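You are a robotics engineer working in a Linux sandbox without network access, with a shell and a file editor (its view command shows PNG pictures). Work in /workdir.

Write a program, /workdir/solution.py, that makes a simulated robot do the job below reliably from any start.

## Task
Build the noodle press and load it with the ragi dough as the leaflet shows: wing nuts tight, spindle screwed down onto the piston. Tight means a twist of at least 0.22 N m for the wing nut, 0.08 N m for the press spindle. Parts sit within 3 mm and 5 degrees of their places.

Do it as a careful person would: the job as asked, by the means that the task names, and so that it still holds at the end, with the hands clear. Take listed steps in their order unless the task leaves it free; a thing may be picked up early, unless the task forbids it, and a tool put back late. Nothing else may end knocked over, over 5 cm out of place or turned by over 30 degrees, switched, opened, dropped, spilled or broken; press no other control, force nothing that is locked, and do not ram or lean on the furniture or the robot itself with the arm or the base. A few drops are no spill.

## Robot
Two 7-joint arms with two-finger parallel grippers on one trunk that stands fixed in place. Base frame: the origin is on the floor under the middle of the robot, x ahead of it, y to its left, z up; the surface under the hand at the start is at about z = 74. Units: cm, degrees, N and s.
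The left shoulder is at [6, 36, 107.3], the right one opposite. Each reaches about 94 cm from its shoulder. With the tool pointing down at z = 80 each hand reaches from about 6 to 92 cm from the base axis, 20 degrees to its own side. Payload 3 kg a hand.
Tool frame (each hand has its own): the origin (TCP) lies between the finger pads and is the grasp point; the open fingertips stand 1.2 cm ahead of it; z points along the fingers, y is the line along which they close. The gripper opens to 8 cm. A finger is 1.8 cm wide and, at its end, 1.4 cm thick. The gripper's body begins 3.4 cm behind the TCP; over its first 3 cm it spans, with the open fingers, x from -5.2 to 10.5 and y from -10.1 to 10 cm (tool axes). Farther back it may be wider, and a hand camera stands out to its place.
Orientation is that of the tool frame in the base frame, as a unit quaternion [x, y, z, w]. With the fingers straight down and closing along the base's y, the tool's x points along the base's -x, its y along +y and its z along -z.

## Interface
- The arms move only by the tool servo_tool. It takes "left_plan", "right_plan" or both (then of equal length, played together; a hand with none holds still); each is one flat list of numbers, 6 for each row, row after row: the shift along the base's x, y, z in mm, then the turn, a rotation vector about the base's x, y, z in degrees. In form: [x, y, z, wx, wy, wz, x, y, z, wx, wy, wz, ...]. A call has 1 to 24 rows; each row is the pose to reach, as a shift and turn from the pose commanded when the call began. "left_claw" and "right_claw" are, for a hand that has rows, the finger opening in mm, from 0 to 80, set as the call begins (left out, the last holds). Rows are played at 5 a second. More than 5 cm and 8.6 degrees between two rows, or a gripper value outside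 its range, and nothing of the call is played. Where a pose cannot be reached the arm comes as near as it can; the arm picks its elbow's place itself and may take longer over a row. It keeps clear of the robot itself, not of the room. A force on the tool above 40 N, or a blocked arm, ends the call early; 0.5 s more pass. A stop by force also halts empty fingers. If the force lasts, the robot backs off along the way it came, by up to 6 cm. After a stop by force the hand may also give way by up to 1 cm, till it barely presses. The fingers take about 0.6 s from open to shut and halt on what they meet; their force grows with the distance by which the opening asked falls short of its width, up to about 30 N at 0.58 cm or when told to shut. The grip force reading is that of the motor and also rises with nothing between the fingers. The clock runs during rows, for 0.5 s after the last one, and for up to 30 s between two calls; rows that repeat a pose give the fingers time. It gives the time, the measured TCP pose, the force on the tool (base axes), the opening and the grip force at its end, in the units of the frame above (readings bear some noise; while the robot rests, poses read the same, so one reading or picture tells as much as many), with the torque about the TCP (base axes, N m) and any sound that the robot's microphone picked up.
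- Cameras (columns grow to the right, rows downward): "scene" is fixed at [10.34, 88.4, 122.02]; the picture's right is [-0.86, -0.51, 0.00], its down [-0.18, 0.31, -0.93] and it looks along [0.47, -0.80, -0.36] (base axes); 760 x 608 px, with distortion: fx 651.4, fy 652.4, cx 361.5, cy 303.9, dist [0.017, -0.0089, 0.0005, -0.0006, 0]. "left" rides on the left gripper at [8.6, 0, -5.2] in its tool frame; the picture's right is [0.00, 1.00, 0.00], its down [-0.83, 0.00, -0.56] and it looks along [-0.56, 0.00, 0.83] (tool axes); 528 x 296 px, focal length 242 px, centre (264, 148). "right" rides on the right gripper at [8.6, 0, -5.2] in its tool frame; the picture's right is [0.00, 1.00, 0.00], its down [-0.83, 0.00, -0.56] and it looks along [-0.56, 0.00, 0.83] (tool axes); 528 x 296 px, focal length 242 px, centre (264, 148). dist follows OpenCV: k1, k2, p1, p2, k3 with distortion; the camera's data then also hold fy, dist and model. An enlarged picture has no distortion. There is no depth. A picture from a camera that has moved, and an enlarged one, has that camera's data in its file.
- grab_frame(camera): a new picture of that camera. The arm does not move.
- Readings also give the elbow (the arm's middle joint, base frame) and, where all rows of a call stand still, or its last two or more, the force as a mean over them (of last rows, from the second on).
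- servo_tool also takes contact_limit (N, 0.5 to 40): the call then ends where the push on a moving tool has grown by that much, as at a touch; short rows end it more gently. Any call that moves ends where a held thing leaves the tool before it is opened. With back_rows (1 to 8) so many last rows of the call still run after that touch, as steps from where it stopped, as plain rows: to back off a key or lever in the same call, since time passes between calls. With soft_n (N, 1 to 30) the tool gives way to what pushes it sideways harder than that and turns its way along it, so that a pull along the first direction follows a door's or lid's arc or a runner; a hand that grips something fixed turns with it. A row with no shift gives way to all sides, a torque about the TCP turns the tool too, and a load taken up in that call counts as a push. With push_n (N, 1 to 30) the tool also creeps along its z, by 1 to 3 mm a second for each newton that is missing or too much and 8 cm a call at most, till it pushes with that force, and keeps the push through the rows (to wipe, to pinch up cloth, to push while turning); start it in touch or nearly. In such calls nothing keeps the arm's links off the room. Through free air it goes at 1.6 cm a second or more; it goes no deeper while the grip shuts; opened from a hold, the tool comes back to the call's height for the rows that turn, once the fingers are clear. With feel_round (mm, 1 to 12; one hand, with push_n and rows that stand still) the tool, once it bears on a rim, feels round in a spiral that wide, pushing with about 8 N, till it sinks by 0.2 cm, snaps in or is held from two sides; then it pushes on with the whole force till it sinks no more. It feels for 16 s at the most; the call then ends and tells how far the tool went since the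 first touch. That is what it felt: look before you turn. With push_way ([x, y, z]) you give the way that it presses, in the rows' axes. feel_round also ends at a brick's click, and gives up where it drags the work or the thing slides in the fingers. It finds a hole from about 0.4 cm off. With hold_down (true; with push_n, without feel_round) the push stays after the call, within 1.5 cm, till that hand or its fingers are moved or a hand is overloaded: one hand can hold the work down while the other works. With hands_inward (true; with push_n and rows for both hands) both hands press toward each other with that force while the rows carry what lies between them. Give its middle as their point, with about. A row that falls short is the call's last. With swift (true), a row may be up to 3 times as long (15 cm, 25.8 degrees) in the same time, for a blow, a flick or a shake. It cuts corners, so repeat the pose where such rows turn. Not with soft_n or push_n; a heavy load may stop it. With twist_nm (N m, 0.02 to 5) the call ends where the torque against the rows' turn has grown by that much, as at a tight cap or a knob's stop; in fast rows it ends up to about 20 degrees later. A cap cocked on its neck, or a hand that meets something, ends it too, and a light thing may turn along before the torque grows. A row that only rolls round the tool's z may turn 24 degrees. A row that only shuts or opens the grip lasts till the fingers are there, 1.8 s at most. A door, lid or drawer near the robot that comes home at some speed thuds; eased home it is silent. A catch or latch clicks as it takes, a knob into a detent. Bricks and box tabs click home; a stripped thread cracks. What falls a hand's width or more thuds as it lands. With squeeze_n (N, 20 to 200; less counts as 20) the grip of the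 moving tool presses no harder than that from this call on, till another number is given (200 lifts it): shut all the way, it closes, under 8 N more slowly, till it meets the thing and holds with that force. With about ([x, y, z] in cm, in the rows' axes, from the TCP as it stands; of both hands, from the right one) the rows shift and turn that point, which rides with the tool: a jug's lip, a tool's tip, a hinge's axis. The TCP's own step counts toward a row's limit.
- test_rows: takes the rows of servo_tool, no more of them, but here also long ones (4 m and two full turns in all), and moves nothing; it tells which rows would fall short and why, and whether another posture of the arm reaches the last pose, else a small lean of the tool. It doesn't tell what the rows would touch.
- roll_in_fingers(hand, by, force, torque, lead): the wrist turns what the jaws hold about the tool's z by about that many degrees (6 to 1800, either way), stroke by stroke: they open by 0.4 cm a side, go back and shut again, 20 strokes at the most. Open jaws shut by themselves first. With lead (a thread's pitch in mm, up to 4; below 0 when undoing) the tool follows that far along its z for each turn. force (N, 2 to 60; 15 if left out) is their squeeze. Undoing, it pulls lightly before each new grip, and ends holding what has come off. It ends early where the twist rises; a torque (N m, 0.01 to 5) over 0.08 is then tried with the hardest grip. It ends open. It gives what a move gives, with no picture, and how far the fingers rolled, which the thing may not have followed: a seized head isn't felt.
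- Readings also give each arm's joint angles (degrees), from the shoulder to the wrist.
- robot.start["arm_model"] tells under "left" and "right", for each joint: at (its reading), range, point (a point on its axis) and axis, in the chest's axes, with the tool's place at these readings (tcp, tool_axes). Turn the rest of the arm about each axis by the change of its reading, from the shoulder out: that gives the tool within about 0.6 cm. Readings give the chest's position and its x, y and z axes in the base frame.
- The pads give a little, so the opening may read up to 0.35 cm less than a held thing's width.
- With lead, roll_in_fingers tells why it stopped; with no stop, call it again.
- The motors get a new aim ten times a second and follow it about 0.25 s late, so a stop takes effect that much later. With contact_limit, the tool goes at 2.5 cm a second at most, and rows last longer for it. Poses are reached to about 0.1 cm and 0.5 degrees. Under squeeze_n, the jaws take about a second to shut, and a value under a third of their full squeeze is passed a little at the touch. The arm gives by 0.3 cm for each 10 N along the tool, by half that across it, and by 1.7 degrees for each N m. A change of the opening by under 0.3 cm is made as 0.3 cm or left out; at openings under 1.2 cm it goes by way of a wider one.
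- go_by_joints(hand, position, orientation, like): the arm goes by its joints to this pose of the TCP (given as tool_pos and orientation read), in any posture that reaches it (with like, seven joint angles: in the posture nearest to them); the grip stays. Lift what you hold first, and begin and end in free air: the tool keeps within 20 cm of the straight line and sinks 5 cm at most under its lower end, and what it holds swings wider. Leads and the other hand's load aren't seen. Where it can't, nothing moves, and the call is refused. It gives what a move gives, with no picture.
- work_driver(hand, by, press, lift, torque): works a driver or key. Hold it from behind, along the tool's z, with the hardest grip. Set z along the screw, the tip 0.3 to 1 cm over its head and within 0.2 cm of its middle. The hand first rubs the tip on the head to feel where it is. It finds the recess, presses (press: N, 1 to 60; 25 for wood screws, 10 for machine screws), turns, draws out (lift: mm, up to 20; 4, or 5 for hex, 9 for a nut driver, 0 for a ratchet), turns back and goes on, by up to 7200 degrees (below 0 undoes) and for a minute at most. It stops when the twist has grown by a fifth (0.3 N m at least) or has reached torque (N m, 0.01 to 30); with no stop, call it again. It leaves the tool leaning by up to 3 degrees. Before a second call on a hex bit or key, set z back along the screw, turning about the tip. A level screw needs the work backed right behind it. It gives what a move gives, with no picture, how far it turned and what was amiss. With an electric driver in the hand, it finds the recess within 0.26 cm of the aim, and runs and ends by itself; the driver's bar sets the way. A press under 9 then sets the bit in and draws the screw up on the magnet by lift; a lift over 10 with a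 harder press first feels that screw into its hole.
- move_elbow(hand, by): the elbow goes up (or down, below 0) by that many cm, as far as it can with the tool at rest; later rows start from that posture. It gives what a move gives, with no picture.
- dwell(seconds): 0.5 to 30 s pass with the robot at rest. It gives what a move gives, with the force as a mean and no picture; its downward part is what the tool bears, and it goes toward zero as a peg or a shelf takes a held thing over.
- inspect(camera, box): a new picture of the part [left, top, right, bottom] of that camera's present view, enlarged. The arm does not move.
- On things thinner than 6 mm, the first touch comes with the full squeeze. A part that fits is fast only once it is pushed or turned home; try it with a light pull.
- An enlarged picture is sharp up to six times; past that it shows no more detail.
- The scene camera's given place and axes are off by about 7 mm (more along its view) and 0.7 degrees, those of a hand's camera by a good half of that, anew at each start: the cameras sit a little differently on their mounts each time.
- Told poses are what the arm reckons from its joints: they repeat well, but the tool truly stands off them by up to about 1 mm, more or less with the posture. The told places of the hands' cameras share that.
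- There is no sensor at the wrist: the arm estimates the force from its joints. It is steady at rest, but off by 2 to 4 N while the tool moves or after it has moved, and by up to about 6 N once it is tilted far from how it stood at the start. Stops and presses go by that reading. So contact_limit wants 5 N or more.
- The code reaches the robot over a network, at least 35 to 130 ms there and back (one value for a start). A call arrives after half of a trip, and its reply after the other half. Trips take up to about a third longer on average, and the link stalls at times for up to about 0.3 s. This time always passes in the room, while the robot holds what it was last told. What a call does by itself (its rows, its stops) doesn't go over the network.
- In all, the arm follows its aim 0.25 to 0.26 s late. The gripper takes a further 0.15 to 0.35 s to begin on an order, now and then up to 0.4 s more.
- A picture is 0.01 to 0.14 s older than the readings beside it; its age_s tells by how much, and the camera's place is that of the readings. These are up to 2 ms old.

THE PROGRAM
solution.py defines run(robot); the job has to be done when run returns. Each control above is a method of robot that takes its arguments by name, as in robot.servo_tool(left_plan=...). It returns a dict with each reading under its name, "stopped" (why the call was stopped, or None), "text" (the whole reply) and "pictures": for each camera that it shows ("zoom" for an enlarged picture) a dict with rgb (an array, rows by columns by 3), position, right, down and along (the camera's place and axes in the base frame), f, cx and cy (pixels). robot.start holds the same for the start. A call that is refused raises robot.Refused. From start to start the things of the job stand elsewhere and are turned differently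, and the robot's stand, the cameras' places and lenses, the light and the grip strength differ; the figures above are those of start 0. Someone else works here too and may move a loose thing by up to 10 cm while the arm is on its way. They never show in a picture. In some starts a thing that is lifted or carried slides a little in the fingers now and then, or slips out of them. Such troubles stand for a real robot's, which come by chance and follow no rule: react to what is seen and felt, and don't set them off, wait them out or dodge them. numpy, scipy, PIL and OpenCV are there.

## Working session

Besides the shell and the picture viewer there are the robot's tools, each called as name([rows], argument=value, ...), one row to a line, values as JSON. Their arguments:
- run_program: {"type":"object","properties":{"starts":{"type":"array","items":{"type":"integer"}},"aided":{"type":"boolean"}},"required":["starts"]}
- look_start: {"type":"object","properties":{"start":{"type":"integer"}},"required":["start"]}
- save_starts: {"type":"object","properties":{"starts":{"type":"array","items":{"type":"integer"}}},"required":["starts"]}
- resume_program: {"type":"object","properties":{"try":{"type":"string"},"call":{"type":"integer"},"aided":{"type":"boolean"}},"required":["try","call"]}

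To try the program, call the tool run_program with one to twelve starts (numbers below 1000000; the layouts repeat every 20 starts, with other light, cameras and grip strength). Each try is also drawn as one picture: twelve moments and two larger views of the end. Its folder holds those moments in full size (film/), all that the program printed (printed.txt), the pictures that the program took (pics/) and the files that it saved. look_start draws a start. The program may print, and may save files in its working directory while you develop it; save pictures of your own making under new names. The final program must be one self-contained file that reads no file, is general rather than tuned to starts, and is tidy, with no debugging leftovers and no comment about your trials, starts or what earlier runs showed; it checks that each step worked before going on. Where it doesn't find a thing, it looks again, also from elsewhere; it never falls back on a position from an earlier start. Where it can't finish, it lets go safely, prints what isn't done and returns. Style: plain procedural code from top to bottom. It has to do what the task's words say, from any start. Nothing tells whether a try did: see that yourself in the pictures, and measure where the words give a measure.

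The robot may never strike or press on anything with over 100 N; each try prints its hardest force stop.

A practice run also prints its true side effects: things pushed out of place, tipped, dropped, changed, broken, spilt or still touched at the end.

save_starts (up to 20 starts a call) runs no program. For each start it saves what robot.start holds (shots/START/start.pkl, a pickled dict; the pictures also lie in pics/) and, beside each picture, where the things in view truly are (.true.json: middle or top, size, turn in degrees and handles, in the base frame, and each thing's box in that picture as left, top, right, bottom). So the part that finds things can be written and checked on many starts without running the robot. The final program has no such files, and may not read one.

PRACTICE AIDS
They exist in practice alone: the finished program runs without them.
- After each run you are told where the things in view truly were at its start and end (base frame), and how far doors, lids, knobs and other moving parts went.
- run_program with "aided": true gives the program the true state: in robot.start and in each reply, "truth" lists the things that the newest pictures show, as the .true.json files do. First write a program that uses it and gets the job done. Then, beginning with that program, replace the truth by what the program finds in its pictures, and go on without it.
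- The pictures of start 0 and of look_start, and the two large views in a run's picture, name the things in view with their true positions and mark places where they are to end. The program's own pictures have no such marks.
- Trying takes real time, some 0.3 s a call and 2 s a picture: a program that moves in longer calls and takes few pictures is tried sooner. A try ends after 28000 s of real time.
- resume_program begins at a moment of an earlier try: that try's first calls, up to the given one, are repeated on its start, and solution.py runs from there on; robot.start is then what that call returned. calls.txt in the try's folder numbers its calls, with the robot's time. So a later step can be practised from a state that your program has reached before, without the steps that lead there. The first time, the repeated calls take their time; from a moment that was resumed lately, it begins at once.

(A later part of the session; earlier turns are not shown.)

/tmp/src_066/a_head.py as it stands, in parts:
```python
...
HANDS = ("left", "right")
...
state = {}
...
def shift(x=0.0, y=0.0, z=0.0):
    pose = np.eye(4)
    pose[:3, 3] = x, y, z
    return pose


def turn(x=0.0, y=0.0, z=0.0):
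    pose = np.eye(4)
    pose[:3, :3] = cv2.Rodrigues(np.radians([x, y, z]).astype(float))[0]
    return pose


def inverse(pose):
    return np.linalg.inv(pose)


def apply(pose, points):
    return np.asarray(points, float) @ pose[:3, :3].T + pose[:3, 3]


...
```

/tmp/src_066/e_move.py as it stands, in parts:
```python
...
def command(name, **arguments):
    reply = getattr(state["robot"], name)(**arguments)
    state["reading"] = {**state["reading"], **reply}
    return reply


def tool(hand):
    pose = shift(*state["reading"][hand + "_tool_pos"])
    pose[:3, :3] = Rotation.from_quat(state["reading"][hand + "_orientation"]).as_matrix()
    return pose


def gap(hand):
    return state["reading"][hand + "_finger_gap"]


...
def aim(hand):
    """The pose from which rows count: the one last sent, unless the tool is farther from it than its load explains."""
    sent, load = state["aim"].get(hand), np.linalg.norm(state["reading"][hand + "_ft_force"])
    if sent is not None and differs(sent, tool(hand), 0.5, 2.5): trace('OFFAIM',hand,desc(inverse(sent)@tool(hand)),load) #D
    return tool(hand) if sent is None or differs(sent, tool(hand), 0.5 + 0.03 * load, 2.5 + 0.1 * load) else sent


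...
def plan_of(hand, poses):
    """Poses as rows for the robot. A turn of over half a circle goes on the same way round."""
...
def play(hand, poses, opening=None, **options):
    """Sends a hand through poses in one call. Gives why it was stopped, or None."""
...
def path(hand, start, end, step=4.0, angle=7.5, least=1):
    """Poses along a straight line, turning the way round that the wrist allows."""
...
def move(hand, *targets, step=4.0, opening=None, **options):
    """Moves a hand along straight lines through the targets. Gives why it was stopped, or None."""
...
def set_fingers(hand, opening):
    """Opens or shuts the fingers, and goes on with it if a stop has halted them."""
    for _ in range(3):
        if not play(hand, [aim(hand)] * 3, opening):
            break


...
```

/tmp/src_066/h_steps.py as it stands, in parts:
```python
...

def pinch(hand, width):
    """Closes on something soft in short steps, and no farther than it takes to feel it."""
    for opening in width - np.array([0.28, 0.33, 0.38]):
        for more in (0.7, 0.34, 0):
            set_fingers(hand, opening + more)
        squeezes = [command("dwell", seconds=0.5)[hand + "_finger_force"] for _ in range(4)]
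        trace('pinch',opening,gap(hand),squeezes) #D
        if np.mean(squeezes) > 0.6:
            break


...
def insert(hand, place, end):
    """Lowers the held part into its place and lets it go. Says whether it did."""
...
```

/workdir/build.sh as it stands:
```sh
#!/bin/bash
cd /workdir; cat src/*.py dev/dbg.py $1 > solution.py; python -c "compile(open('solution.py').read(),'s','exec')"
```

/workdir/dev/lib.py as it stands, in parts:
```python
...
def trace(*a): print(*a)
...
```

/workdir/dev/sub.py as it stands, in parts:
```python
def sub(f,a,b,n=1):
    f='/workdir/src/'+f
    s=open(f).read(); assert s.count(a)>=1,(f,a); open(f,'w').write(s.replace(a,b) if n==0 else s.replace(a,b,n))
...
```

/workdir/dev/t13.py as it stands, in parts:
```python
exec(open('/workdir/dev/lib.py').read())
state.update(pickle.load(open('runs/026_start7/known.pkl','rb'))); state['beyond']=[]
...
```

resume_program(try="067_start166", call=317)

```text
start 166: the program ran to its end; ended at 1343 s after 721 calls; force stops 0; side effects: none; picture: runs/070_start166/film.png
truly, at the start (base frame, cm): press base middle [46.5, 19.6, 82.0], turned -90.0 degrees; steel noodle dish middle [35.2, 35.7, 75.2], turned -86.0 degrees; barrel cradle middle [52.3, 43.6, 75.8], turned -82.0 degrees; head plate middle [49.9, 64.7, 75.0], turned 69.0 degrees; press barrel middle [46.3, 1.1, 77.0], turned 98.0 degrees; noodle die middle [57.8, -2.9, 74.6], turned -134.0 degrees; ragi dough middle [32.5, 3.0, 75.9], turned -96.0 degrees; brass piston middle [73.7, -1.4, 75.6], turned 6.0 degrees; black press leg middle [47.5, -8.4, 76.7], turned 54.0 degrees; steel press sleeve middle [51.6, 32.9, 77.1], turned 8.0 degrees; black press leg middle [64.2, 9.2, 76.7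], turned 175.0 degrees; steel press sleeve middle [30.9, -14.9, 77.1], turned 100.0 degrees; black press leg middle [29.4, -7.8, 76.7], turned -158.0 degrees; steel press sleeve middle [63.5, 4.3, 77.1], turned -37.0 degrees; wing nut middle [50.9, -21.8, 74.9], turned 174.0 degrees; wing nut middle [39.9, -9.3, 74.9], turned -133.0 degrees
truly, at the end (base frame, cm): press base middle [46.5, 19.6, 82.0], turned -90.0 degrees; steel noodle dish middle [46.6, 19.6, 77.0], turned -133.0 degrees; barrel cradle middle [48.2, 19.6, 81.7], turned -90.0 degrees; head plate middle [49.9, 64.7, 75.0], turned 69.0 degrees; ragi dough middle [32.5, 3.0, 75.9], turned -96.0 degrees; brass piston middle [73.7, -1.4, 75.6], turned 6.0 degrees; black press leg middle [43.1, 25.5, 78.5], turned 86.0 degrees; steel press sleeve middle [51.6, 32.9, 77.1], turned 8.0 degrees; black press leg middle [43.1, 13.7, 78.5], turned 97.0 degrees; steel press sleeve middle [30.9, -14.9, 77.1], turned 100.0 degrees; black press leg middle [53.3, 19.6, 78.5], turned -105.0 degrees; steel press sleeve middle [63.5, 4.3, 77.1], turned -37.0 degrees; wing nut middle [50.9, -21.8, 74.9], turned 174.0 degrees; wing nut middle [39.9, -9.3, 74.9], turned -133.0 degrees; wing nut middle [32.5, 13.0, 74.9], turned 105.0 degrees; press spindle middle [32.7, 48.4, 79.0], turned -33.0 degrees
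```

```bash
cd /workdir && cat runs/070_start166/trace.txt | grep -v "   >" | fold -w 200
```

```text
[121 587] step 0.16 3.77>3.77/3.77/3.77 3.77>3.77/3.77/3.77 3.77>3.77/3.77/3.77 3.77>3.77/3.77/3.77 3.77>3.77/3.77/3.77 3.77>3.77/3.77/3.77 3.77>3.77/3.77/3.77 3.77>3.77/3.77/3.77 3.77>3.77/3.77/3.77 
3.77>3.77/3.77/3.77 3.77>3.77/3.77/3.77 3.77>3.77/3.77/3.77 3.77>3.77/3.77/3.77 3.77>3.77/3.77/3.77 3.77>3.77/3.77/3.77 3.77>3.77/3.77/3.77 3.77>3.77/3.77/3.77 3.77>3.77/3.77/3.77 3.77>3.77/3.77/3.77 
3.77>3.77/3.77/3.77 3.77>3.77/3.77/3.77 3.77>3.77/3.77/3.77 3.77>3.77/3.77/3.77 3.77>3.77/3.77/3.77
[241 740] step 0.22 3.89>3.55/3.55/3.55 3.89>3.55/3.55/3.55 3.89>3.55/3.55/3.55 3.89>3.55/3.55/3.55 3.89>3.55/3.55/3.55 3.89>3.55/3.55/3.55 3.89>3.55/3.55/3.55 3.89>3.55/3.55/3.55 3.89>3.55/3.55/3.55 
3.89>3.55/3.55/3.55 3.89>3.55/3.55/3.55 3.89>3.55/3.55/3.55 3.89>3.55/3.55/3.55 3.89>3.55/3.55/3.55 3.89>3.55/3.55/3.55 3.89>3.55/3.55/3.55 3.89>3.55/3.55/3.55 3.89>3.55/3.55/3.55 3.89>3.55/3.55/3.55 
3.89>3.55/3.55/3.55 3.89>3.55/3.55/3.55 3.89>3.55/3.55/3.55 3.89>3.55/3.55/3.55 3.89>3.55/3.55/3.55
[361 894] step 0.34 3.96>3.55/3.55/3.55 3.96>3.55/3.55/3.55 3.96>3.55/3.55/3.55 3.96>3.55/3.55/3.55 3.96>3.55/3.55/3.55 3.96>3.55/3.55/3.55 3.96>3.55/3.55/3.55 3.96>3.55/3.55/3.55 3.96>3.55/3.55/3.55 
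3.96>3.55/3.55/3.55 3.96>3.55/3.55/3.55 3.96>3.55/3.55/3.55 3.96>3.55/3.55/3.55 3.96>3.55/3.55/3.55 3.96>3.55/3.55/3.55 3.96>3.55/3.55/3.55 3.96>3.55/3.55/3.55 3.96>3.55/3.55/3.55 3.96>3.55/3.55/3.55 
3.96>3.55/3.55/3.55 3.96>3.55/3.55/3.55 3.96>3.55/3.55/3.55 3.96>3.55/3.55/3.55 3.96>3.55/3.55/3.55
[481 1044] step 0.45 4.07>3.55/3.55/3.55 4.07>3.55/3.55/3.55 4.07>3.55/3.55/3.55 4.07>3.55/3.55/3.55 4.07>3.55/3.55/3.55 4.07>3.55/3.55/3.55 4.07>3.55/3.55/3.55 4.07>3.55/3.55/3.55 4.07>3.55/3.55/3.55
 4.07>3.55/3.55/3.55 4.07>3.55/3.55/3.55 4.07>3.55/3.55/3.55 4.07>3.55/3.55/3.55 4.07>3.55/3.55/3.55 4.07>3.55/3.55/3.55 4.07>3.55/3.55/3.55 4.07>3.55/3.55/3.55 4.07>3.55/3.55/3.55 4.07>3.55/3.55/3.55
 4.07>3.55/3.55/3.55 4.07>3.55/3.55/3.55 4.07>3.55/3.55/3.55 4.07>3.55/3.55/3.55 4.07>3.55/3.55/3.55
[601 1194] step 0.7 4.25>3.55/3.55/3.55 4.25>3.55/3.55/3.55 4.25>3.55/3.55/3.55 4.25>3.55/3.55/3.55 4.25>3.55/3.55/3.55 4.25>3.55/3.55/3.55 4.25>3.55/3.55/3.55 4.25>3.55/3.55/3.55 4.25>3.55/3.55/3.55 
4.25>3.55/3.55/3.55 4.25>3.55/3.55/3.55 4.25>3.55/3.55/3.55 4.25>3.55/3.55/3.55 4.25>3.55/3.55/3.55 4.25>3.55/3.55/3.55 4.25>3.55/3.55/3.55 4.25>3.55/3.55/3.55 4.25>3.55/3.55/3.55 4.25>3.55/3.55/3.55 
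4.25>3.55/3.55/3.55 4.25>3.55/3.55/3.55 4.25>3.55/3.55/3.55 4.25>3.55/3.55/3.55 4.25>3.55/3.55/3.55
[721 1344] step 1.2 4.77>3.55/3.55/3.55 4.77>3.55/3.55/3.55 4.77>3.55/3.55/3.55 4.77>3.55/3.55/3.55 4.77>3.55/3.55/3.55 4.77>3.55/3.55/3.55 4.77>3.55/3.55/3.55 4.77>3.55/3.55/3.55 4.77>3.55/3.55/3.55 
4.77>3.55/3.55/3.55 4.77>3.55/3.55/3.55 4.77>3.55/3.55/3.55 4.77>3.55/3.55/3.55 4.77>3.55/3.55/3.55 4.77>3.55/3.55/3.55 4.77>3.55/3.55/3.55 4.77>3.55/3.55/3.55 4.77>3.55/3.55/3.55 4.77>3.55/3.55/3.55 
4.77>3.55/3.55/3.55 4.77>3.55/3.55/3.55 4.77>3.55/3.55/3.55 4.77>3.55/3.55/3.55 4.77>3.55/3.55/3.55
```

```bash
cd /workdir && cat > dev/x30.py <<'EOF'
def run(robot):
    state.update(robot=robot, reading=robot.start, table=74.0, things=[], aim={}, beyond=[], working=None, held=None, mount={hand: np.eye(4) for hand in HANDS})
    hand=min(HANDS,key=lambda h: tool(h)[2,3])
    home=aim(hand)
    for final in (3.74,3.68,3.62,3.56):
        for k in range(10):
            set_fingers(hand,final+1.1); set_fingers(hand,final+0.7)
            set_fingers(hand,final+0.34+0.0*k); g0=gap(hand)
            s=play(hand,[shift(z=0.02*(k%2*2-1))@home],final)
            out=['%.2f(%.1f)'%(gap(hand),state['reading'][hand+'_finger_force'])]
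            for j in range(12):
                r=command('test_rows',**plan_of(hand,[home]))
                out.append('%.2f(%.1f)'%(gap(hand),state['reading'][hand+'_finger_force']))
            f=[command("dwell", seconds=0.5)[hand + "_finger_force"] for _ in range(4)]
            trace('final',final,'from',g0,'S' if s else '-',' '.join(out),'=> %.2f %.2f'%(gap(hand),np.mean(f)))
    trace(r['text'])
EOF
./build.sh dev/x30.py
```

```text
(no output)
```

resume_program(try="067_start166", call=317)

```text
start 166: the program ran to its end; ended at 858 s after 800 calls; force stops 0; side effects: press dough is still touched; picture: runs/071_start166/film.png
truly, at the start (base frame, cm): press base middle [46.5, 19.6, 82.0], turned -90.0 degrees; steel noodle dish middle [35.2, 35.7, 75.2], turned -86.0 degrees; barrel cradle middle [52.3, 43.6, 75.8], turned -82.0 degrees; head plate middle [49.9, 64.7, 75.0], turned 69.0 degrees; press barrel middle [46.3, 1.1, 77.0], turned 98.0 degrees; noodle die middle [57.8, -2.9, 74.6], turned -134.0 degrees; ragi dough middle [32.5, 3.0, 75.9], turned -96.0 degrees; brass piston middle [73.7, -1.4, 75.6], turned 6.0 degrees; black press leg middle [47.5, -8.4, 76.7], turned 54.0 degrees; steel press sleeve middle [51.6, 32.9, 77.1], turned 8.0 degrees; black press leg middle [64.2, 9.2, 76.7], turned 175.0 degrees; steel press sleeve middle [30.9, -14.9, 77.1], turned 100.0 degrees; black press leg middle [29.4, -7.8, 76.7], turned -158.0 degrees; steel press sleeve middle [63.5, 4.3, 77.1], turned -37.0 degrees; wing nut middle [50.9, -21.8, 74.9], turned 174.0 degrees; wing nut middle [39.9, -9.3, 74.9], turned -133.0 degrees
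truly, at the end (base frame, cm): press base middle [46.5, 19.6, 82.0], turned -90.0 degrees; steel noodle dish middle [46.6, 19.6, 77.0], turned -133.0 degrees; barrel cradle middle [48.2, 19.6, 81.7], turned -90.0 degrees; head plate middle [49.9, 64.7, 75.0], turned 69.0 degrees; press barrel middle [46.5, 19.5, 83.9], turned 113.0 degrees; ragi dough middle [32.4, 3.0, 75.9], turned -95.0 degrees; brass piston middle [73.7, -1.4, 75.6], turned 6.0 degrees; black press leg middle [43.1, 25.5, 78.5], turned 86.0 degrees; steel press sleeve middle [51.6, 32.9, 77.1], turned 8.0 degrees; steel press sleeve middle [30.9, -14.9, 77.1], turned 100.0 degrees; black press leg middle [53.3, 19.6, 78.5], turned -105.0 degrees; steel press sleeve middle [63.5, 4.3, 77.1], turned -37.0 degrees; wing nut middle [50.9, -21.8, 74.9], turned 174.0 degrees; wing nut middle [39.9, -9.3, 74.9], turned -133.0 degrees; wing nut middle [32.5, 13.0, 74.9], turned 105.0 degrees; press spindle middle [32.7, 48.4, 79.0], turned -33.0 degrees
```

```bash
cd /workdir && cat runs/071_start166/trace.txt | grep -v "   >\|STOP" | cut -c1-250
```

```text
[20 456] final 3.74 from 4.07 - 3.51(1.4) 3.51(1.4) 3.51(1.4) 3.51(1.4) 3.51(1.4) 3.51(1.4) 3.51(1.4) 3.51(1.4) 3.51(1.4) 3.51(1.4) 3.51(1.4) 3.51(1.4) 3.51(1.4) => 3.85 0.08
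[40 466] final 3.74 from 4.03 - 3.74(0.1) 3.74(0.1) 3.74(0.1) 3.74(0.1) 3.74(0.1) 3.74(0.1) 3.74(0.1) 3.74(0.1) 3.74(0.1) 3.74(0.1) 3.74(0.1) 3.74(0.1) 3.74(0.1) => 3.74 0.45
[60 476] final 3.74 from 4.03 - 3.77(0.4) 3.77(0.4) 3.77(0.4) 3.77(0.4) 3.77(0.4) 3.77(0.4) 3.77(0.4) 3.77(0.4) 3.77(0.4) 3.77(0.4) 3.77(0.4) 3.77(0.4) 3.77(0.4) => 3.74 0.40
[80 487] final 3.74 from 4.03 - 3.55(5.2) 3.55(5.2) 3.55(5.2) 3.55(5.2) 3.55(5.2) 3.55(5.2) 3.55(5.2) 3.55(5.2) 3.55(5.2) 3.55(5.2) 3.55(5.2) 3.55(5.2) 3.55(5.2) => 3.74 0.50
[100 497] final 3.74 from 4.03 - 3.74(0.5) 3.74(0.5) 3.74(0.5) 3.74(0.5) 3.74(0.5) 3.74(0.5) 3.74(0.5) 3.74(0.5) 3.74(0.5) 3.74(0.5) 3.74(0.5) 3.74(0.5) 3.74(0.5) => 3.74 0.25
[120 507] final 3.74 from 4.03 - 3.74(0.3) 3.74(0.3) 3.74(0.3) 3.74(0.3) 3.74(0.3) 3.74(0.3) 3.74(0.3) 3.74(0.3) 3.74(0.3) 3.74(0.3) 3.74(0.3) 3.74(0.3) 3.74(0.3) => 3.74 0.22
[140 517] final 3.74 from 4.03 - 3.74(0.0) 3.74(0.0) 3.74(0.0) 3.74(0.0) 3.74(0.0) 3.74(0.0) 3.74(0.0) 3.74(0.0) 3.74(0.0) 3.74(0.0) 3.74(0.0) 3.74(0.0) 3.74(0.0) => 3.74 0.05
[160 528] final 3.74 from 4.03 - 3.74(0.0) 3.74(0.0) 3.74(0.0) 3.74(0.0) 3.74(0.0) 3.74(0.0) 3.74(0.0) 3.74(0.0) 3.74(0.0) 3.74(0.0) 3.74(0.0) 3.74(0.0) 3.74(0.0) => 3.74 0.05
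[180 538] final 3.74 from 4.03 - 3.74(0.1) 3.74(0.1) 3.74(0.1) 3.74(0.1) 3.74(0.1) 3.74(0.1) 3.74(0.1) 3.74(0.1) 3.74(0.1) 3.74(0.1) 3.74(0.1) 3.74(0.1) 3.74(0.1) => 3.74 0.10
[200 548] final 3.74 from 4.03 - 3.74(0.1) 3.74(0.1) 3.74(0.1) 3.74(0.1) 3.74(0.1) 3.74(0.1) 3.74(0.1) 3.74(0.1) 3.74(0.1) 3.74(0.1) 3.74(0.1) 3.74(0.1) 3.74(0.1) => 3.74 0.03
[220 558] final 3.68 from 4.03 - 3.66(0.2) 3.66(0.2) 3.66(0.2) 3.66(0.2) 3.66(0.2) 3.66(0.2) 3.66(0.2) 3.66(0.2) 3.66(0.2) 3.66(0.2) 3.66(0.2) 3.66(0.2) 3.66(0.2) => 3.66 0.50
[240 568] final 3.68 from 4.03 - 3.66(0.5) 3.66(0.5) 3.66(0.5) 3.66(0.5) 3.66(0.5) 3.66(0.5) 3.66(0.5) 3.66(0.5) 3.66(0.5) 3.66(0.5) 3.66(0.5) 3.66(0.5) 3.66(0.5) => 3.66 0.22
[260 578] final 3.68 from 4.07 - 3.66(0.1) 3.66(0.1) 3.66(0.1) 3.66(0.1) 3.66(0.1) 3.66(0.1) 3.66(0.1) 3.66(0.1) 3.66(0.1) 3.66(0.1) 3.66(0.1) 3.66(0.1) 3.66(0.1) => 3.66 0.45
[280 588] final 3.68 from 4.07 - 3.66(1.3) 3.66(1.3) 3.66(1.3) 3.66(1.3) 3.66(1.3) 3.66(1.3) 3.66(1.3) 3.66(1.3) 3.66(1.3) 3.66(1.3) 3.66(1.3) 3.66(1.3) 3.66(1.3) => 3.66 0.53
[300 599] final 3.68 from 4.0 - 3.70(0.4) 3.70(0.4) 3.70(0.4) 3.70(0.4) 3.70(0.4) 3.70(0.4) 3.70(0.4) 3.70(0.4) 3.70(0.4) 3.70(0.4) 3.70(0.4) 3.70(0.4) 3.70(0.4) => 3.70 0.20
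[320 609] final 3.68 from 4.0 - 3.70(0.3) 3.70(0.3) 3.70(0.3) 3.70(0.3) 3.70(0.3) 3.70(0.3) 3.70(0.3) 3.70(0.3) 3.70(0.3) 3.70(0.3) 3.70(0.3) 3.70(0.3) 3.70(0.3) => 3.70 0.50
[340 620] final 3.68 from 4.0 - 3.70(0.1) 3.70(0.1) 3.70(0.1) 3.70(0.1) 3.70(0.1) 3.70(0.1) 3.70(0.1) 3.70(0.1) 3.70(0.1) 3.70(0.1) 3.70(0.1) 3.70(0.1) 3.70(0.1) => 3.70 0.53
[360 630] final 3.68 from 4.0 - 3.74(0.6) 3.74(0.6) 3.74(0.6) 3.74(0.6) 3.74(0.6) 3.74(0.6) 3.74(0.6) 3.74(0.6) 3.74(0.6) 3.74(0.6) 3.74(0.6) 3.74(0.6) 3.74(0.6) => 3.74 0.48
[380 640] final 3.68 from 4.03 - 3.48(1.5) 3.48(1.5) 3.48(1.5) 3.48(1.5) 3.48(1.5) 3.48(1.5) 3.48(1.5) 3.48(1.5) 3.48(1.5) 3.48(1.5) 3.48(1.5) 3.48(1.5) 3.48(1.5) => 3.77 0.12
[400 650] final 3.68 from 4.07 - 3.66(0.4) 3.66(0.4) 3.66(0.4) 3.66(0.4) 3.66(0.4) 3.66(0.4) 3.66(0.4) 3.66(0.4) 3.66(0.4) 3.66(0.4) 3.66(0.4) 3.66(0.4) 3.66(0.4) => 3.66 0.40
[420 660] final 3.62 from 3.96 - 3.44(0.5) 3.44(0.5) 3.44(0.5) 3.44(0.5) 3.44(0.5) 3.44(0.5) 3.44(0.5) 3.44(0.5) 3.44(0.5) 3.44(0.5) 3.44(0.5) 3.44(0.5) 3.44(0.5) => 3.74 0.05
[440 671] final 3.62 from 3.92 - 3.44(0.7) 3.44(0.7) 3.44(0.7) 3.44(0.7) 3.44(0.7) 3.44(0.7) 3.44(0.7) 3.44(0.7) 3.44(0.7) 3.44(0.7) 3.44(0.7) 3.44(0.7) 3.44(0.7) => 3.63 1.97
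[460 681] final 3.62 from 3.92 - 3.63(0.5) 3.63(0.5) 3.63(0.5) 3.63(0.5) 3.63(0.5) 3.63(0.5) 3.63(0.5) 3.63(0.5) 3.63(0.5) 3.63(0.5) 3.63(0.5) 3.63(0.5) 3.63(0.5) => 3.63 0.75
[480 691] final 3.62 from 3.92 - 3.63(0.7) 3.63(0.7) 3.63(0.7) 3.63(0.7) 3.63(0.7) 3.63(0.7) 3.63(0.7) 3.63(0.7) 3.63(0.7) 3.63(0.7) 3.63(0.7) 3.63(0.7) 3.63(0.7) => 3.63 0.55
[500 702] final 3.62 from 3.92 - 3.44(0.6) 3.44(0.6) 3.44(0.6) 3.44(0.6) 3.44(0.6) 3.44(0.6) 3.44(0.6) 3.44(0.6) 3.44(0.6) 3.44(0.6) 3.44(0.6) 3.44(0.6) 3.44(0.6) => 3.55 0.53
[520 712] final 3.62 from 3.96 - 3.40(1.5) 3.40(1.5) 3.40(1.5) 3.40(1.5) 3.40(1.5) 3.40(1.5) 3.40(1.5) 3.40(1.5) 3.40(1.5) 3.40(1.5) 3.40(1.5) 3.40(1.5) 3.40(1.5) => 3.63 2.08
[540 722] final 3.62 from 3.92 - 3.63(0.5) 3.63(0.5) 3.63(0.5) 3.63(0.5) 3.63(0.5) 3.63(0.5) 3.63(0.5) 3.63(0.5) 3.63(0.5) 3.63(0.5) 3.63(0.5) 3.63(0.5) 3.63(0.5) => 3.63 0.45
[560 733] final 3.62 from 3.92 - 3.63(0.6) 3.63(0.6) 3.63(0.6) 3.63(0.6) 3.63(0.6) 3.63(0.6) 3.63(0.6) 3.63(0.6) 3.63(0.6) 3.63(0.6) 3.63(0.6) 3.63(0.6) 3.63(0.6) => 3.63 0.35
[580 744] final 3.62 from 3.92 - 3.63(0.2) 3.63(0.2) 3.63(0.2) 3.63(0.2) 3.63(0.2) 3.63(0.2) 3.63(0.2) 3.63(0.2) 3.63(0.2) 3.63(0.2) 3.63(0.2) 3.63(0.2) 3.63(0.2) => 3.63 0.32
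[600 754] final 3.62 from 3.92 - 3.63(0.4) 3.63(0.4) 3.63(0.4) 3.63(0.4) 3.63(0.4) 3.63(0.4) 3.63(0.4) 3.63(0.4) 3.63(0.4) 3.63(0.4) 3.63(0.4) 3.63(0.4) 3.63(0.4) => 3.63 0.17
[620 764] final 3.56 from 3.92 - 3.55(0.4) 3.55(0.4) 3.55(0.4) 3.55(0.4) 3.55(0.4) 3.55(0.4) 3.55(0.4) 3.55(0.4) 3.55(0.4) 3.55(0.4) 3.55(0.4) 3.55(0.4) 3.55(0.4) => 3.55 0.42
[640 774] final 3.56 from 3.85 - 3.55(0.5) 3.55(0.5) 3.55(0.5) 3.55(0.5) 3.55(0.5) 3.55(0.5) 3.55(0.5) 3.55(0.5) 3.55(0.5) 3.55(0.5) 3.55(0.5) 3.55(0.5) 3.55(0.5) => 3.55 0.70
[660 784] final 3.56 from 3.85 - 3.55(0.9) 3.55(0.9) 3.55(0.9) 3.55(0.9) 3.55(0.9) 3.55(0.9) 3.55(0.9) 3.55(0.9) 3.55(0.9) 3.55(0.9) 3.55(0.9) 3.55(0.9) 3.55(0.9) => 3.55 0.57
[680 795] final 3.56 from 3.89 - 3.55(0.0) 3.55(0.0) 3.55(0.0) 3.55(0.0) 3.55(0.0) 3.55(0.0) 3.55(0.0) 3.55(0.0) 3.55(0.0) 3.55(0.0) 3.55(0.0) 3.55(0.0) 3.55(0.0) => 3.55 0.28
[700 805] final 3.56 from 3.85 - 3.55(0.1) 3.55(0.1) 3.55(0.1) 3.55(0.1) 3.55(0.1) 3.55(0.1) 3.55(0.1) 3.55(0.1) 3.55(0.1) 3.55(0.1) 3.55(0.1) 3.55(0.1) 3.55(0.1) => 3.55 0.70
[720 816] final 3.56 from 3.85 - 3.55(0.6) 3.55(0.6) 3.55(0.6) 3.55(0.6) 3.55(0.6) 3.55(0.6) 3.55(0.6) 3.55(0.6) 3.55(0.6) 3.55(0.6) 3.55(0.6) 3.55(0.6) 3.55(0.6) => 3.55 0.57
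[740 826] final 3.56 from 3.89 - 3.59(0.7) 3.59(0.7) 3.59(0.7) 3.59(0.7) 3.59(0.7) 3.59(0.7) 3.59(0.7) 3.59(0.7) 3.59(0.7) 3.59(0.7) 3.59(0.7) 3.59(0.7) 3.59(0.7) => 3.59 0.62
[760 837] final 3.56 from 3.89 - 3.59(0.2) 3.59(0.2) 3.59(0.2) 3.59(0.2) 3.59(0.2) 3.59(0.2) 3.59(0.2) 3.59(0.2) 3.59(0.2) 3.59(0.2) 3.59(0.2) 3.59(0.2) 3.59(0.2) => 3.59 0.40
[780 847] final 3.56 from 3.89 - 3.59(0.4) 3.59(0.4) 3.59(0.4) 3.59(0.4) 3.59(0.4) 3.59(0.4) 3.59(0.4) 3.59(0.4) 3.59(0.4) 3.59(0.4) 3.59(0.4) 3.59(0.4) 3.59(0.4) => 3.59 0.20
[800 858] final 3.56 from 3.89 - 3.59(0.1) 3.59(0.1) 3.59(0.1) 3.59(0.1) 3.59(0.1) 3.59(0.1) 3.59(0.1) 3.59(0.1) 3.59(0.1) 3.59(0.1) 3.59(0.1) 3.59(0.1) 3.59(0.1) => 3.59 0.15
[800 858] every row is in reach
```

```bash
cd /workdir && cat > dev/x31.py <<'EOF'
def run(robot):
    state.update(robot=robot, reading=robot.start, table=74.0, things=[], aim={}, beyond=[], working=None, held=None, mount={hand: np.eye(4) for hand in HANDS})
    hand=min(HANDS,key=lambda h: tool(h)[2,3])
    home=aim(hand)
    def where(tag):
        f=[command("dwell", seconds=0.5)[hand + "_finger_force"] for _ in range(8)]
        raw=command('inspect',camera=hand,box=[132,148,396,296])
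        t=[t for t in raw.get('truth',[]) if t['name']=='ragi dough']
        trace(tag,gap(hand),'%.2f sd %.2f'%(np.mean(f),np.std(f)),(apply(inverse(tool(hand)),t[0]['centre']),t[0]['tilt']) if t else None)
    for final in (3.82,3.78,3.74,3.70,3.66):
        for more in (0.7,0.34,0): set_fingers(hand,final+more)
        where('pinched %.2f'%final)
        move(hand,shift(z=1.0)@home,step=1.5); where('  lifted')
        for k in range(3):
            move(hand,shift(z=7)@home,shift(z=1)@home,step=3.0)
        where('  shaken')
        move(hand,shift(z=0.05)@home,step=0.5)
        set_fingers(hand,4.8); move(hand,home); where('  put')
EOF
./build.sh dev/x31.py
```

```text
(no output)
```

resume_program(try="067_start166", call=317, aided=true)

```text
start 166: the program ran to its end; ended at 683 s after 230 calls; force stops 2, the hardest at 40 N; side effects: press dough broken; picture: runs/072_start166/film.png
truly, at the start (base frame, cm): press base middle [46.5, 19.6, 82.0], turned -90.0 degrees; steel noodle dish middle [35.2, 35.7, 75.2], turned -86.0 degrees; barrel cradle middle [52.3, 43.6, 75.8], turned -82.0 degrees; head plate middle [49.9, 64.7, 75.0], turned 69.0 degrees; press barrel middle [46.3, 1.1, 77.0], turned 98.0 degrees; noodle die middle [57.8, -2.9, 74.6], turned -134.0 degrees; ragi dough middle [32.5, 3.0, 75.9], turned -96.0 degrees; brass piston middle [73.7, -1.4, 75.6], turned 6.0 degrees; black press leg middle [47.5, -8.4, 76.7], turned 54.0 degrees; steel press sleeve middle [51.6, 32.9, 77.1], turned 8.0 degrees; black press leg middle [64.2, 9.2, 76.7], turned 175.0 degrees; steel press sleeve middle [30.9, -14.9, 77.1], turned 100.0 degrees; black press leg middle [29.4, -7.8, 76.7], turned -158.0 degrees; steel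 press sleeve middle [63.5, 4.3, 77.1], turned -37.0 degrees; wing nut middle [50.9, -21.8, 74.9], turned 174.0 degrees; wing nut middle [39.9, -9.3, 74.9], turned -133.0 degrees
truly, at the end (base frame, cm): press base middle [46.5, 19.6, 82.0], turned -90.0 degrees; steel noodle dish middle [46.6, 19.6, 77.0], turned -133.0 degrees; barrel cradle middle [48.2, 19.6, 81.7], turned -90.0 degrees; head plate middle [49.9, 64.7, 75.0], turned 69.0 degrees; press barrel middle [46.5, 19.5, 83.9], turned 113.0 degrees; ragi dough middle [31.9, 3.2, 76.3], turned -115.0 degrees; brass piston middle [73.7, -1.4, 75.6], turned 6.0 degrees; black press leg middle [43.1, 25.5, 78.5], turned 86.0 degrees; steel press sleeve middle [51.6, 32.9, 77.1], turned 8.0 degrees; steel press sleeve middle [30.9, -14.9, 77.1], turned 100.0 degrees; black press leg middle [53.3, 19.6, 78.5], turned -105.0 degrees; steel press sleeve middle [63.5, 4.3, 77.1], turned -37.0 degrees; wing nut middle [50.9, -21.8, 74.9], turned 174.0 degrees; wing nut middle [39.9, -9.3, 74.9], turned -133.0 degrees; wing nut middle [32.5, 13.0, 74.9], turned 105.0 degrees; press spindle middle [32.7, 48.4, 79.0], turned -33.0 degrees
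```

```bash
cd /workdir; cat runs/072_start166/trace.txt | grep -v "   >" | cut -c1-200
```

```text
[12 458] pinched 3.82 3.77 0.38 sd 0.25 (array([-0.18, -0.  ,  1.19]), 0)
[22 467]   lifted 3.77 0.08 sd 0.07 (array([-0.13,  0.06,  2.21]), 0)
[34 481]   shaken 3.77 0.05 sd 0.05 (array([-0.09, -0.01,  2.18]), 0)
[46 493]   put 4.77 0.06 sd 0.05 (array([-0.07, -0.03,  1.25]), 0)
[58 505] pinched 3.78 3.81 0.49 sd 0.33 (array([-0.07, -0.03,  1.2 ]), 0)
[59 506] MOVED ragi dough [32.4  3.  76.9] 0 was [array([32.5,  3. , 75.9])]
[68 514]   lifted 3.81 0.74 sd 0.23 (array([-0.08,  0.  ,  1.17]), 0)
[69 516] STOP stopped in row 5 (right hand): the force on the tool passed its limit at 40 N (the readings are from
[71 519] STOP stopped in row 5 (right hand): the force on the tool passed its limit at 40 N (the readings are from
[80 528]   shaken 3.77 0.19 sd 0.18 (array([-0.3 ,  0.72,  2.65]), 0)
[81 529] MOVED ragi dough [31.9  3.7 75.4] 1 was [array([32.5,  3. , 75.9]), array([32.4,  3. , 76.9])]
[82 532] OFFAIM right  -0.14   0.09  -0.72 rv [-0.7  -0.39 -0.1 ] 1.6155494421403511
[82 532] OFFAIM right  -0.14   0.09  -0.72 rv [-0.7  -0.39 -0.1 ] 1.6155494421403511
[82 532] OFFAIM right  -0.14   0.09  -0.72 rv [-0.7  -0.39 -0.1 ] 1.6155494421403511
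[82 532] OFFAIM right  -0.14   0.09  -0.72 rv [-0.7  -0.39 -0.1 ] 1.6155494421403511
[86 536] MOVED ragi dough [31.5  3.4 76.3] 76 was [array([32.5,  3. , 75.9]), array([32.4,  3. , 76.9]), array([31.9,  3.7, 75.4])]
[92 541]   put 4.77 0.24 sd 0.33 (array([-0.16,  1.01,  0.07]), 76)
[92 541] OFFAIM right   0.20  -0.09   0.70 rv [0.97 0.14 0.  ] 1.1224972160321824
[92 541] OFFAIM right   0.20  -0.09   0.70 rv [0.97 0.14 0.  ] 1.1224972160321824
[92 541] OFFAIM right   0.20  -0.09   0.70 rv [0.97 0.14 0.  ] 1.1224972160321824
[104 554] pinched 3.74 3.77 0.09 sd 0.08 (array([-0.2 ,  0.57,  0.08]), 76)
[114 563]   lifted 3.77 0.05 sd 0.05 (array([0.05, 0.5 , 1.72]), 76)
[126 577]   shaken 3.77 0.03 sd 0.04 (array([0.  , 0.46, 1.75]), 76)
[138 589]   put 4.77 0.05 sd 0.05 (array([0.02, 0.41, 0.75]), 76)
[150 601] pinched 3.70 3.66 0.06 sd 0.05 (array([0.02, 0.41, 0.76]), 76)
[160 611]   lifted 3.66 0.08 sd 0.07 (array([0.  , 0.45, 1.76]), 76)
[172 624]   shaken 3.66 0.01 sd 0.03 (array([0.05, 0.47, 1.75]), 76)
[184 636]   put 4.77 0.08 sd 0.07 (array([0.08, 0.46, 0.74]), 76)
[196 648] pinched 3.66 3.66 0.05 sd 0.05 (array([0.08, 0.46, 0.74]), 76)
[206 658]   lifted 3.66 0.10 sd 0.00 (array([0.07, 0.49, 1.72]), 76)
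[218 671]   shaken 3.66 0.05 sd 0.05 (array([0.06, 0.48, 1.76]), 76)
[230 683]   put 4.77 0.06 sd 0.07 (array([0.05, 0.5 , 0.74]), 76)
```

```bash
cd /workdir && cat > dev/x32.py <<'EOF'
def run(robot):
    state.update(robot=robot, reading=robot.start, table=74.0, things=[], aim={}, beyond=[], working=None, held=None, mount={hand: np.eye(4) for hand in HANDS})
    hand=min(HANDS,key=lambda h: tool(h)[2,3])
    home=aim(hand)
    def force(n): return np.mean([command("dwell", seconds=0.5)[hand + "_finger_force"] for _ in range(n)])
    def step(to,k):
        s=play(hand,[shift(z=0.02*(k%2*2-1))@home],to); g=gap(hand)
        command("dwell", seconds=1.5); f=force(5)
        return '%.2f>%.2f>%.2f F%.2f %s'%(to,g,gap(hand),f,'S' if s else '-'),f
    base=home
    for yaw in (0,90,45,-45):
        set_fingers(hand,5.4)
        home=base@turn(z=yaw); move(hand,home)
        z=3.88
        for k in range(5):
            first=z-0.06
            set_fingers(hand,first+0.72); set_fingers(hand,first+0.36)
            a,f=step(first,0); g=gap(hand)
            b,f=step(g-0.3,1)
            z=min(3.88,gap(hand)+f/3.6)
            trace('yaw',yaw,a,'|',b,'z %.2f'%z)
    set_fingers(hand,5.4)
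EOF
./build.sh dev/x32.py
```

```text
(no output)
```

resume_program(try="067_start166", call=317)

```text
start 166: the program ran to its end; ended at 862 s after 329 calls; force stops 0; side effects: press dough broken; picture: runs/073_start166/film.png
truly, at the start (base frame, cm): press base middle [46.5, 19.6, 82.0], turned -90.0 degrees; steel noodle dish middle [35.2, 35.7, 75.2], turned -86.0 degrees; barrel cradle middle [52.3, 43.6, 75.8], turned -82.0 degrees; head plate middle [49.9, 64.7, 75.0], turned 69.0 degrees; press barrel middle [46.3, 1.1, 77.0], turned 98.0 degrees; noodle die middle [57.8, -2.9, 74.6], turned -134.0 degrees; ragi dough middle [32.5, 3.0, 75.9], turned -96.0 degrees; brass piston middle [73.7, -1.4, 75.6], turned 6.0 degrees; black press leg middle [47.5, -8.4, 76.7], turned 54.0 degrees; steel press sleeve middle [51.6, 32.9, 77.1], turned 8.0 degrees; black press leg middle [64.2, 9.2, 76.7], turned 175.0 degrees; steel press sleeve middle [30.9, -14.9, 77.1], turned 100.0 degrees; black press leg middle [29.4, -7.8, 76.7], turned -158.0 degrees; steel press sleeve middle [63.5, 4.3, 77.1], turned -37.0 degrees; wing nut middle [50.9, -21.8, 74.9], turned 174.0 degrees; wing nut middle [39.9, -9.3, 74.9], turned -133.0 degrees
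truly, at the end (base frame, cm): press base middle [46.5, 19.6, 82.0], turned -90.0 degrees; steel noodle dish middle [46.6, 19.6, 77.0], turned -133.0 degrees; barrel cradle middle [48.2, 19.6, 81.7], turned -90.0 degrees; head plate middle [49.9, 64.7, 75.0], turned 69.0 degrees; press barrel middle [46.5, 19.5, 83.9], turned 113.0 degrees; ragi dough middle [32.3, 3.0, 75.9], turned -95.0 degrees; brass piston middle [73.7, -1.4, 75.6], turned 6.0 degrees; black press leg middle [43.1, 25.5, 78.5], turned 86.0 degrees; steel press sleeve middle [51.6, 32.9, 77.1], turned 8.0 degrees; steel press sleeve middle [30.9, -14.9, 77.1], turned 100.0 degrees; black press leg middle [53.3, 19.6, 78.5], turned -105.0 degrees; steel press sleeve middle [63.5, 4.3, 77.1], turned -37.0 degrees; wing nut middle [50.9, -21.8, 74.9], turned 174.0 degrees; wing nut middle [39.9, -9.3, 74.9], turned -133.0 degrees; wing nut middle [32.5, 13.0, 74.9], turned 105.0 degrees; press spindle middle [32.7, 48.4, 79.0], turned -33.0 degrees
```

```bash
cd /workdir && cat runs/073_start166/trace.txt | grep -v "   >\|STOP" | cut -c1-200
```

```text
[18 467] yaw 0 3.82>3.77>3.77 F0.36 - | 3.47>3.40>3.40 F2.00 S z 3.88
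[34 487] yaw 0 3.82>3.85>3.85 F0.36 - | 3.55>3.48>3.48 F1.58 S z 3.88
[50 507] yaw 0 3.82>3.89>3.89 F0.02 - | 3.59>3.59>3.59 F0.84 S z 3.82
[66 527] yaw 0 3.76>3.81>3.81 F0.34 - | 3.51>3.44>3.44 F1.88 S z 3.88
[82 547] yaw 0 3.82>3.85>3.85 F0.02 - | 3.55>3.55>3.55 F1.26 S z 3.88
[100 571] yaw 90 3.82>3.85>3.85 F0.10 - | 3.55>3.29>3.55 F0.50 S z 3.69
[116 591] yaw 90 3.63>3.63>3.63 F0.08 - | 3.33>3.07>3.33 F0.76 S z 3.54
[132 611] yaw 90 3.48>3.44>3.44 F0.04 - | 3.14>3.15>3.15 F1.08 - z 3.45
[148 631] yaw 90 3.39>3.37>3.37 F0.66 - | 3.07>3.03>3.03 F2.24 S z 3.65
[164 651] yaw 90 3.59>3.63>3.63 F0.04 - | 3.33>3.33>3.33 F0.64 - z 3.51
[182 675] yaw 45 3.82>3.85>3.85 F0.08 - | 3.55>3.55>3.55 F0.48 - z 3.68
[198 694] yaw 45 3.62>3.66>3.66 F0.42 - | 3.36>3.29>3.29 F1.80 S z 3.79
[214 715] yaw 45 3.73>3.70>3.70 F0.06 - | 3.40>3.40>3.40 F0.96 - z 3.67
[230 735] yaw 45 3.61>3.63>3.63 F0.20 - | 3.33>3.26>3.26 F1.94 S z 3.80
[246 755] yaw 45 3.74>3.77>3.77 F0.10 - | 3.47>3.48>3.48 F0.54 S z 3.63
[264 780] yaw -45 3.82>3.77>3.77 F0.04 - | 3.47>3.29>3.48 F0.80 S z 3.70
[280 800] yaw -45 3.64>3.66>3.66 F0.08 - | 3.36>3.26>3.26 F2.04 S z 3.83
[296 820] yaw -45 3.77>3.74>3.74 F0.06 - | 3.44>3.48>3.48 F0.82 - z 3.71
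[312 840] yaw -45 3.65>3.66>3.66 F0.32 - | 3.36>3.29>3.29 F1.62 S z 3.74
[328 860] yaw -45 3.68>3.70>3.70 F0.06 - | 3.40>3.44>3.44 F0.92 - z 3.70
```

```bash
cd /workdir && python - <<'EOF'
import sys; sys.path.insert(0,'/workdir/dev')
from sub import *
sub('h_steps.py','''    """Closes on something soft in short steps, and no farther than it takes to feel it."""
    for opening in width - np.array([0.28, 0.33, 0.38]):
        for more in (0.7, 0.34, 0):
            set_fingers(hand, opening + more)
        squeezes = [command("dwell", seconds=0.5)[hand + "_finger_force"] for _ in range(4)]
        trace('pinch',opening,gap(hand),squeezes) #D
        if np.mean(squeezes) > 0.6:
            break
''','''    """Closes on something soft till the pads just touch it, and from there by the shortest step that the jaws make.

    Jaws that meet it early in a step overshoot and dent it.
    """
    for opening in width - np.arange(0, 0.4, 0.05):
        set_fingers(hand, opening + 0.45)
        set_fingers(hand, opening)
        squeezes = [command("dwell", seconds=0.5)[hand + "_finger_force"] for _ in range(7)]
        trace('touch %.2f'%opening,gap(hand),squeezes) #D
        if np.mean(squeezes[2:]) > 0.2:
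            break
    set_fingers(hand, gap(hand) - 0.3)
    trace('pinch',gap(hand),state['reading'][hand+'_finger_force']) #D
''')
EOF
cat > dev/x33.py <<'EOF'
def run(robot):
    state.update(robot=robot, reading=robot.start, table=74.0, things=[], aim={}, beyond=[], working=None, held=None, mount={hand: np.eye(4) for hand in HANDS})
    hand=min(HANDS,key=lambda h: tool(h)[2,3])
    base=aim(hand)
    for yaw in (0,90,45,-45):
        for k in range(6):
            set_fingers(hand,5.44)
            move(hand,base@turn(z=yaw)@shift(y=0.08*(k%3-1)))
            pinch(hand,3.84)
            trace('=> yaw',yaw,gap(hand),'%.2f'%np.mean([command("dwell", seconds=0.5)[hand + "_finger_force"] for _ in range(4)]))
    set_fingers(hand,5.4)
EOF
./build.sh dev/x33.py
```

```text
(no output)
```

resume_program(try="067_start166", call=317)

```text
start 166: the program ran to its end; ended at 1203 s after 652 calls; force stops 0; side effects: none; picture: runs/074_start166/film.png
truly, at the start (base frame, cm): press base middle [46.5, 19.6, 82.0], turned -90.0 degrees; steel noodle dish middle [35.2, 35.7, 75.2], turned -86.0 degrees; barrel cradle middle [52.3, 43.6, 75.8], turned -82.0 degrees; head plate middle [49.9, 64.7, 75.0], turned 69.0 degrees; press barrel middle [46.3, 1.1, 77.0], turned 98.0 degrees; noodle die middle [57.8, -2.9, 74.6], turned -134.0 degrees; ragi dough middle [32.5, 3.0, 75.9], turned -96.0 degrees; brass piston middle [73.7, -1.4, 75.6], turned 6.0 degrees; black press leg middle [47.5, -8.4, 76.7], turned 54.0 degrees; steel press sleeve middle [51.6, 32.9, 77.1], turned 8.0 degrees; black press leg middle [64.2, 9.2, 76.7], turned 175.0 degrees; steel press sleeve middle [30.9, -14.9, 77.1], turned 100.0 degrees; black press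 leg middle [29.4, -7.8, 76.7], turned -158.0 degrees; steel press sleeve middle [63.5, 4.3, 77.1], turned -37.0 degrees; wing nut middle [50.9, -21.8, 74.9], turned 174.0 degrees; wing nut middle [39.9, -9.3, 74.9], turned -133.0 degrees
truly, at the end (base frame, cm): press base middle [46.5, 19.6, 82.0], turned -90.0 degrees; steel noodle dish middle [46.6, 19.6, 77.0], turned -133.0 degrees; barrel cradle middle [48.2, 19.6, 81.7], turned -90.0 degrees; head plate middle [49.9, 64.7, 75.0], turned 69.0 degrees; press barrel middle [46.5, 19.5, 83.9], turned 113.0 degrees; ragi dough middle [32.3, 3.1, 75.9], turned -95.0 degrees; brass piston middle [73.7, -1.4, 75.6], turned 6.0 degrees; black press leg middle [43.1, 25.5, 78.5], turned 86.0 degrees; steel press sleeve middle [51.6, 32.9, 77.1], turned 8.0 degrees; steel press sleeve middle [30.9, -14.9, 77.1], turned 100.0 degrees; black press leg middle [53.3, 19.6, 78.5], turned -105.0 degrees; steel press sleeve middle [63.5, 4.3, 77.1], turned -37.0 degrees; wing nut middle [50.9, -21.8, 74.9], turned 174.0 degrees; wing nut middle [39.9, -9.3, 74.9], turned -133.0 degrees; wing nut middle [32.5, 13.0, 74.9], turned 105.0 degrees; press spindle middle [32.7, 48.4, 79.0], turned -33.0 degrees
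```

```bash
cd /workdir && cat runs/074_start166/trace.txt | grep -v "   >\|STOP\| pinch" | sed 's/^\[[0-9 ]*\] //' | awk '/^touch/{printf "%s:%s ", $2,$3; last=$0; next} {sub(/.*\[/,"[",last); print last, $0}' | cut -c1-200
```

```text
3.84:3.89 3.79:3.77 [0.3, 0.4, 0.6, 0.3, 0.2, 0.0, 0.6] => yaw 0 3.4 1.85
3.84:3.85 3.79:3.85 3.74:3.74 [0.3, 0.6, 0.8, 1.0, 0.4, 0.8, 0.4] => yaw 0 3.4 2.12
3.84:3.89 3.79:3.81 [0.4, 0.6, 0.5, 1.0, 0.5, 0.3, 0.2] => yaw 0 3.44 1.40
3.84:3.85 3.79:3.77 [0.5, 0.7, 0.0, 0.8, 0.4, 0.5, 0.1] => yaw 0 3.4 2.15
3.84:3.81 [0.4, 0.2, 1.3, 0.2, 0.4, 0.8, 0.3] => yaw 0 3.48 1.70
3.84:3.85 3.79:3.77 [0.4, 0.3, 1.0, 0.1, 0.4, 0.5, 0.1] => yaw 0 3.4 2.00
3.84:3.81 [0.5, 1.1, 0.2, 0.1, 0.1, 0.4, 0.6] => yaw 90 3.48 1.75
3.84:3.85 3.79:3.77 [0.9, 0.5, 0.1, 0.3, 0.5, 1.0, 0.6] => yaw 90 3.4 2.02
3.84:3.81 [0.0, 0.1, 0.3, 0.4, 0.3, 0.1, 0.1] => yaw 90 3.48 1.57
3.84:3.85 3.79:3.77 [0.1, 1.0, 0.8, 0.6, 0.9, 0.5, 0.6] => yaw 90 3.4 2.07
3.84:3.81 [0.1, 0.3, 0.3, 0.4, 0.1, 0.2, 0.5] => yaw 90 3.48 1.75
3.84:3.85 3.79:3.77 [0.6, 0.5, 0.5, 0.3, 0.8, 0.2, 0.5] => yaw 90 3.4 1.93
3.84:3.85 [0.7, 0.5, 0.5, 0.9, 0.1, 0.3, 0.4] => yaw 45 3.48 1.73
3.84:3.89 3.79:3.77 [0.3, 0.4, 0.4, 0.4, 0.4, 0.1, 0.4] => yaw 45 3.44 2.00
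3.84:3.85 [0.4, 0.1, 0.1, 0.4, 0.6, 0.1, 0.1] => yaw 45 3.48 1.92
3.84:3.89 3.79:3.77 [0.5, 0.3, 0.2, 0.3, 0.4, 0.5, 0.2] => yaw 45 3.44 1.95
3.84:3.85 [0.3, 0.8, 0.3, 0.0, 0.1, 0.7, 0.4] => yaw 45 3.48 2.12
3.84:3.89 3.79:3.77 [0.3, 1.0, 0.3, 0.2, 0.3, 0.1, 0.3] => yaw 45 3.44 2.02
3.84:3.85 [0.1, 0.7, 0.5, 0.4, 0.1, 0.0, 0.1] => yaw -45 3.48 1.53
3.84:3.89 3.79:3.77 [0.5, 0.3, 0.0, 0.5, 0.6, 0.5, 0.1] => yaw -45 3.44 2.00
3.84:3.85 [0.0, 0.3, 0.2, 0.2, 0.2, 0.3, 0.3] => yaw -45 3.55 0.25
3.84:3.85 3.79:3.77 3.74:3.77 3.69:3.66 3.64:3.66 3.59:3.55 [0.2, 0.4, 0.5, 0.3, 0.6, 0.6, 0.5] => yaw -45 3.22 2.02
3.84:3.81 3.79:3.81 3.74:3.7 3.69:3.7 3.64:3.63 [0.4, 0.1, 0.4, 0.6, 0.3, 0.2, 0.3] => yaw -45 3.26 1.78
3.84:3.85 3.79:3.77 3.74:3.77 3.69:3.66 3.64:3.66 3.59:3.55 [0.0, 0.3, 0.4, 0.1, 0.5, 0.1, 0.1] => yaw -45 3.22 2.30
```

```bash
cd /workdir && python - <<'EOF'
import sys; sys.path.insert(0,'/workdir/dev')
from sub import *
sub('h_steps.py','''def pinch(hand, width):
''','''def squeeze(hand):
    """The mean grip force, once the jaws have settled."""
    readings = [command("dwell", seconds=0.5)[hand + "_finger_force"] for _ in range(7)]
    trace('squeeze',gap(hand),readings) #D
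    return np.mean(readings[2:])


def pinch(hand, width):
''')
sub('h_steps.py','''    for opening in width - np.arange(0, 0.4, 0.05):
        set_fingers(hand, opening + 0.45)
        set_fingers(hand, opening)
        squeezes = [command("dwell", seconds=0.5)[hand + "_finger_force"] for _ in range(7)]
        trace('touch %.2f'%opening,gap(hand),squeezes) #D
        if np.mean(squeezes[2:]) > 0.2:
            break
    set_fingers(hand, gap(hand) - 0.3)
    trace('pinch',gap(hand),state['reading'][hand+'_finger_force']) #D
''','''    for opening in width - np.arange(0.03, 0.4, 0.05):
        set_fingers(hand, opening + 0.45)
        set_fingers(hand, opening)
        if squeeze(hand) > 0.28:
            set_fingers(hand, gap(hand) - 0.3)
            if squeeze(hand) > 0.8:
                break
''')
EOF
./build.sh dev/x0.py; rm -rf /tmp/src_075; cp -r src /tmp/src_075
```

```text
(no output)
```

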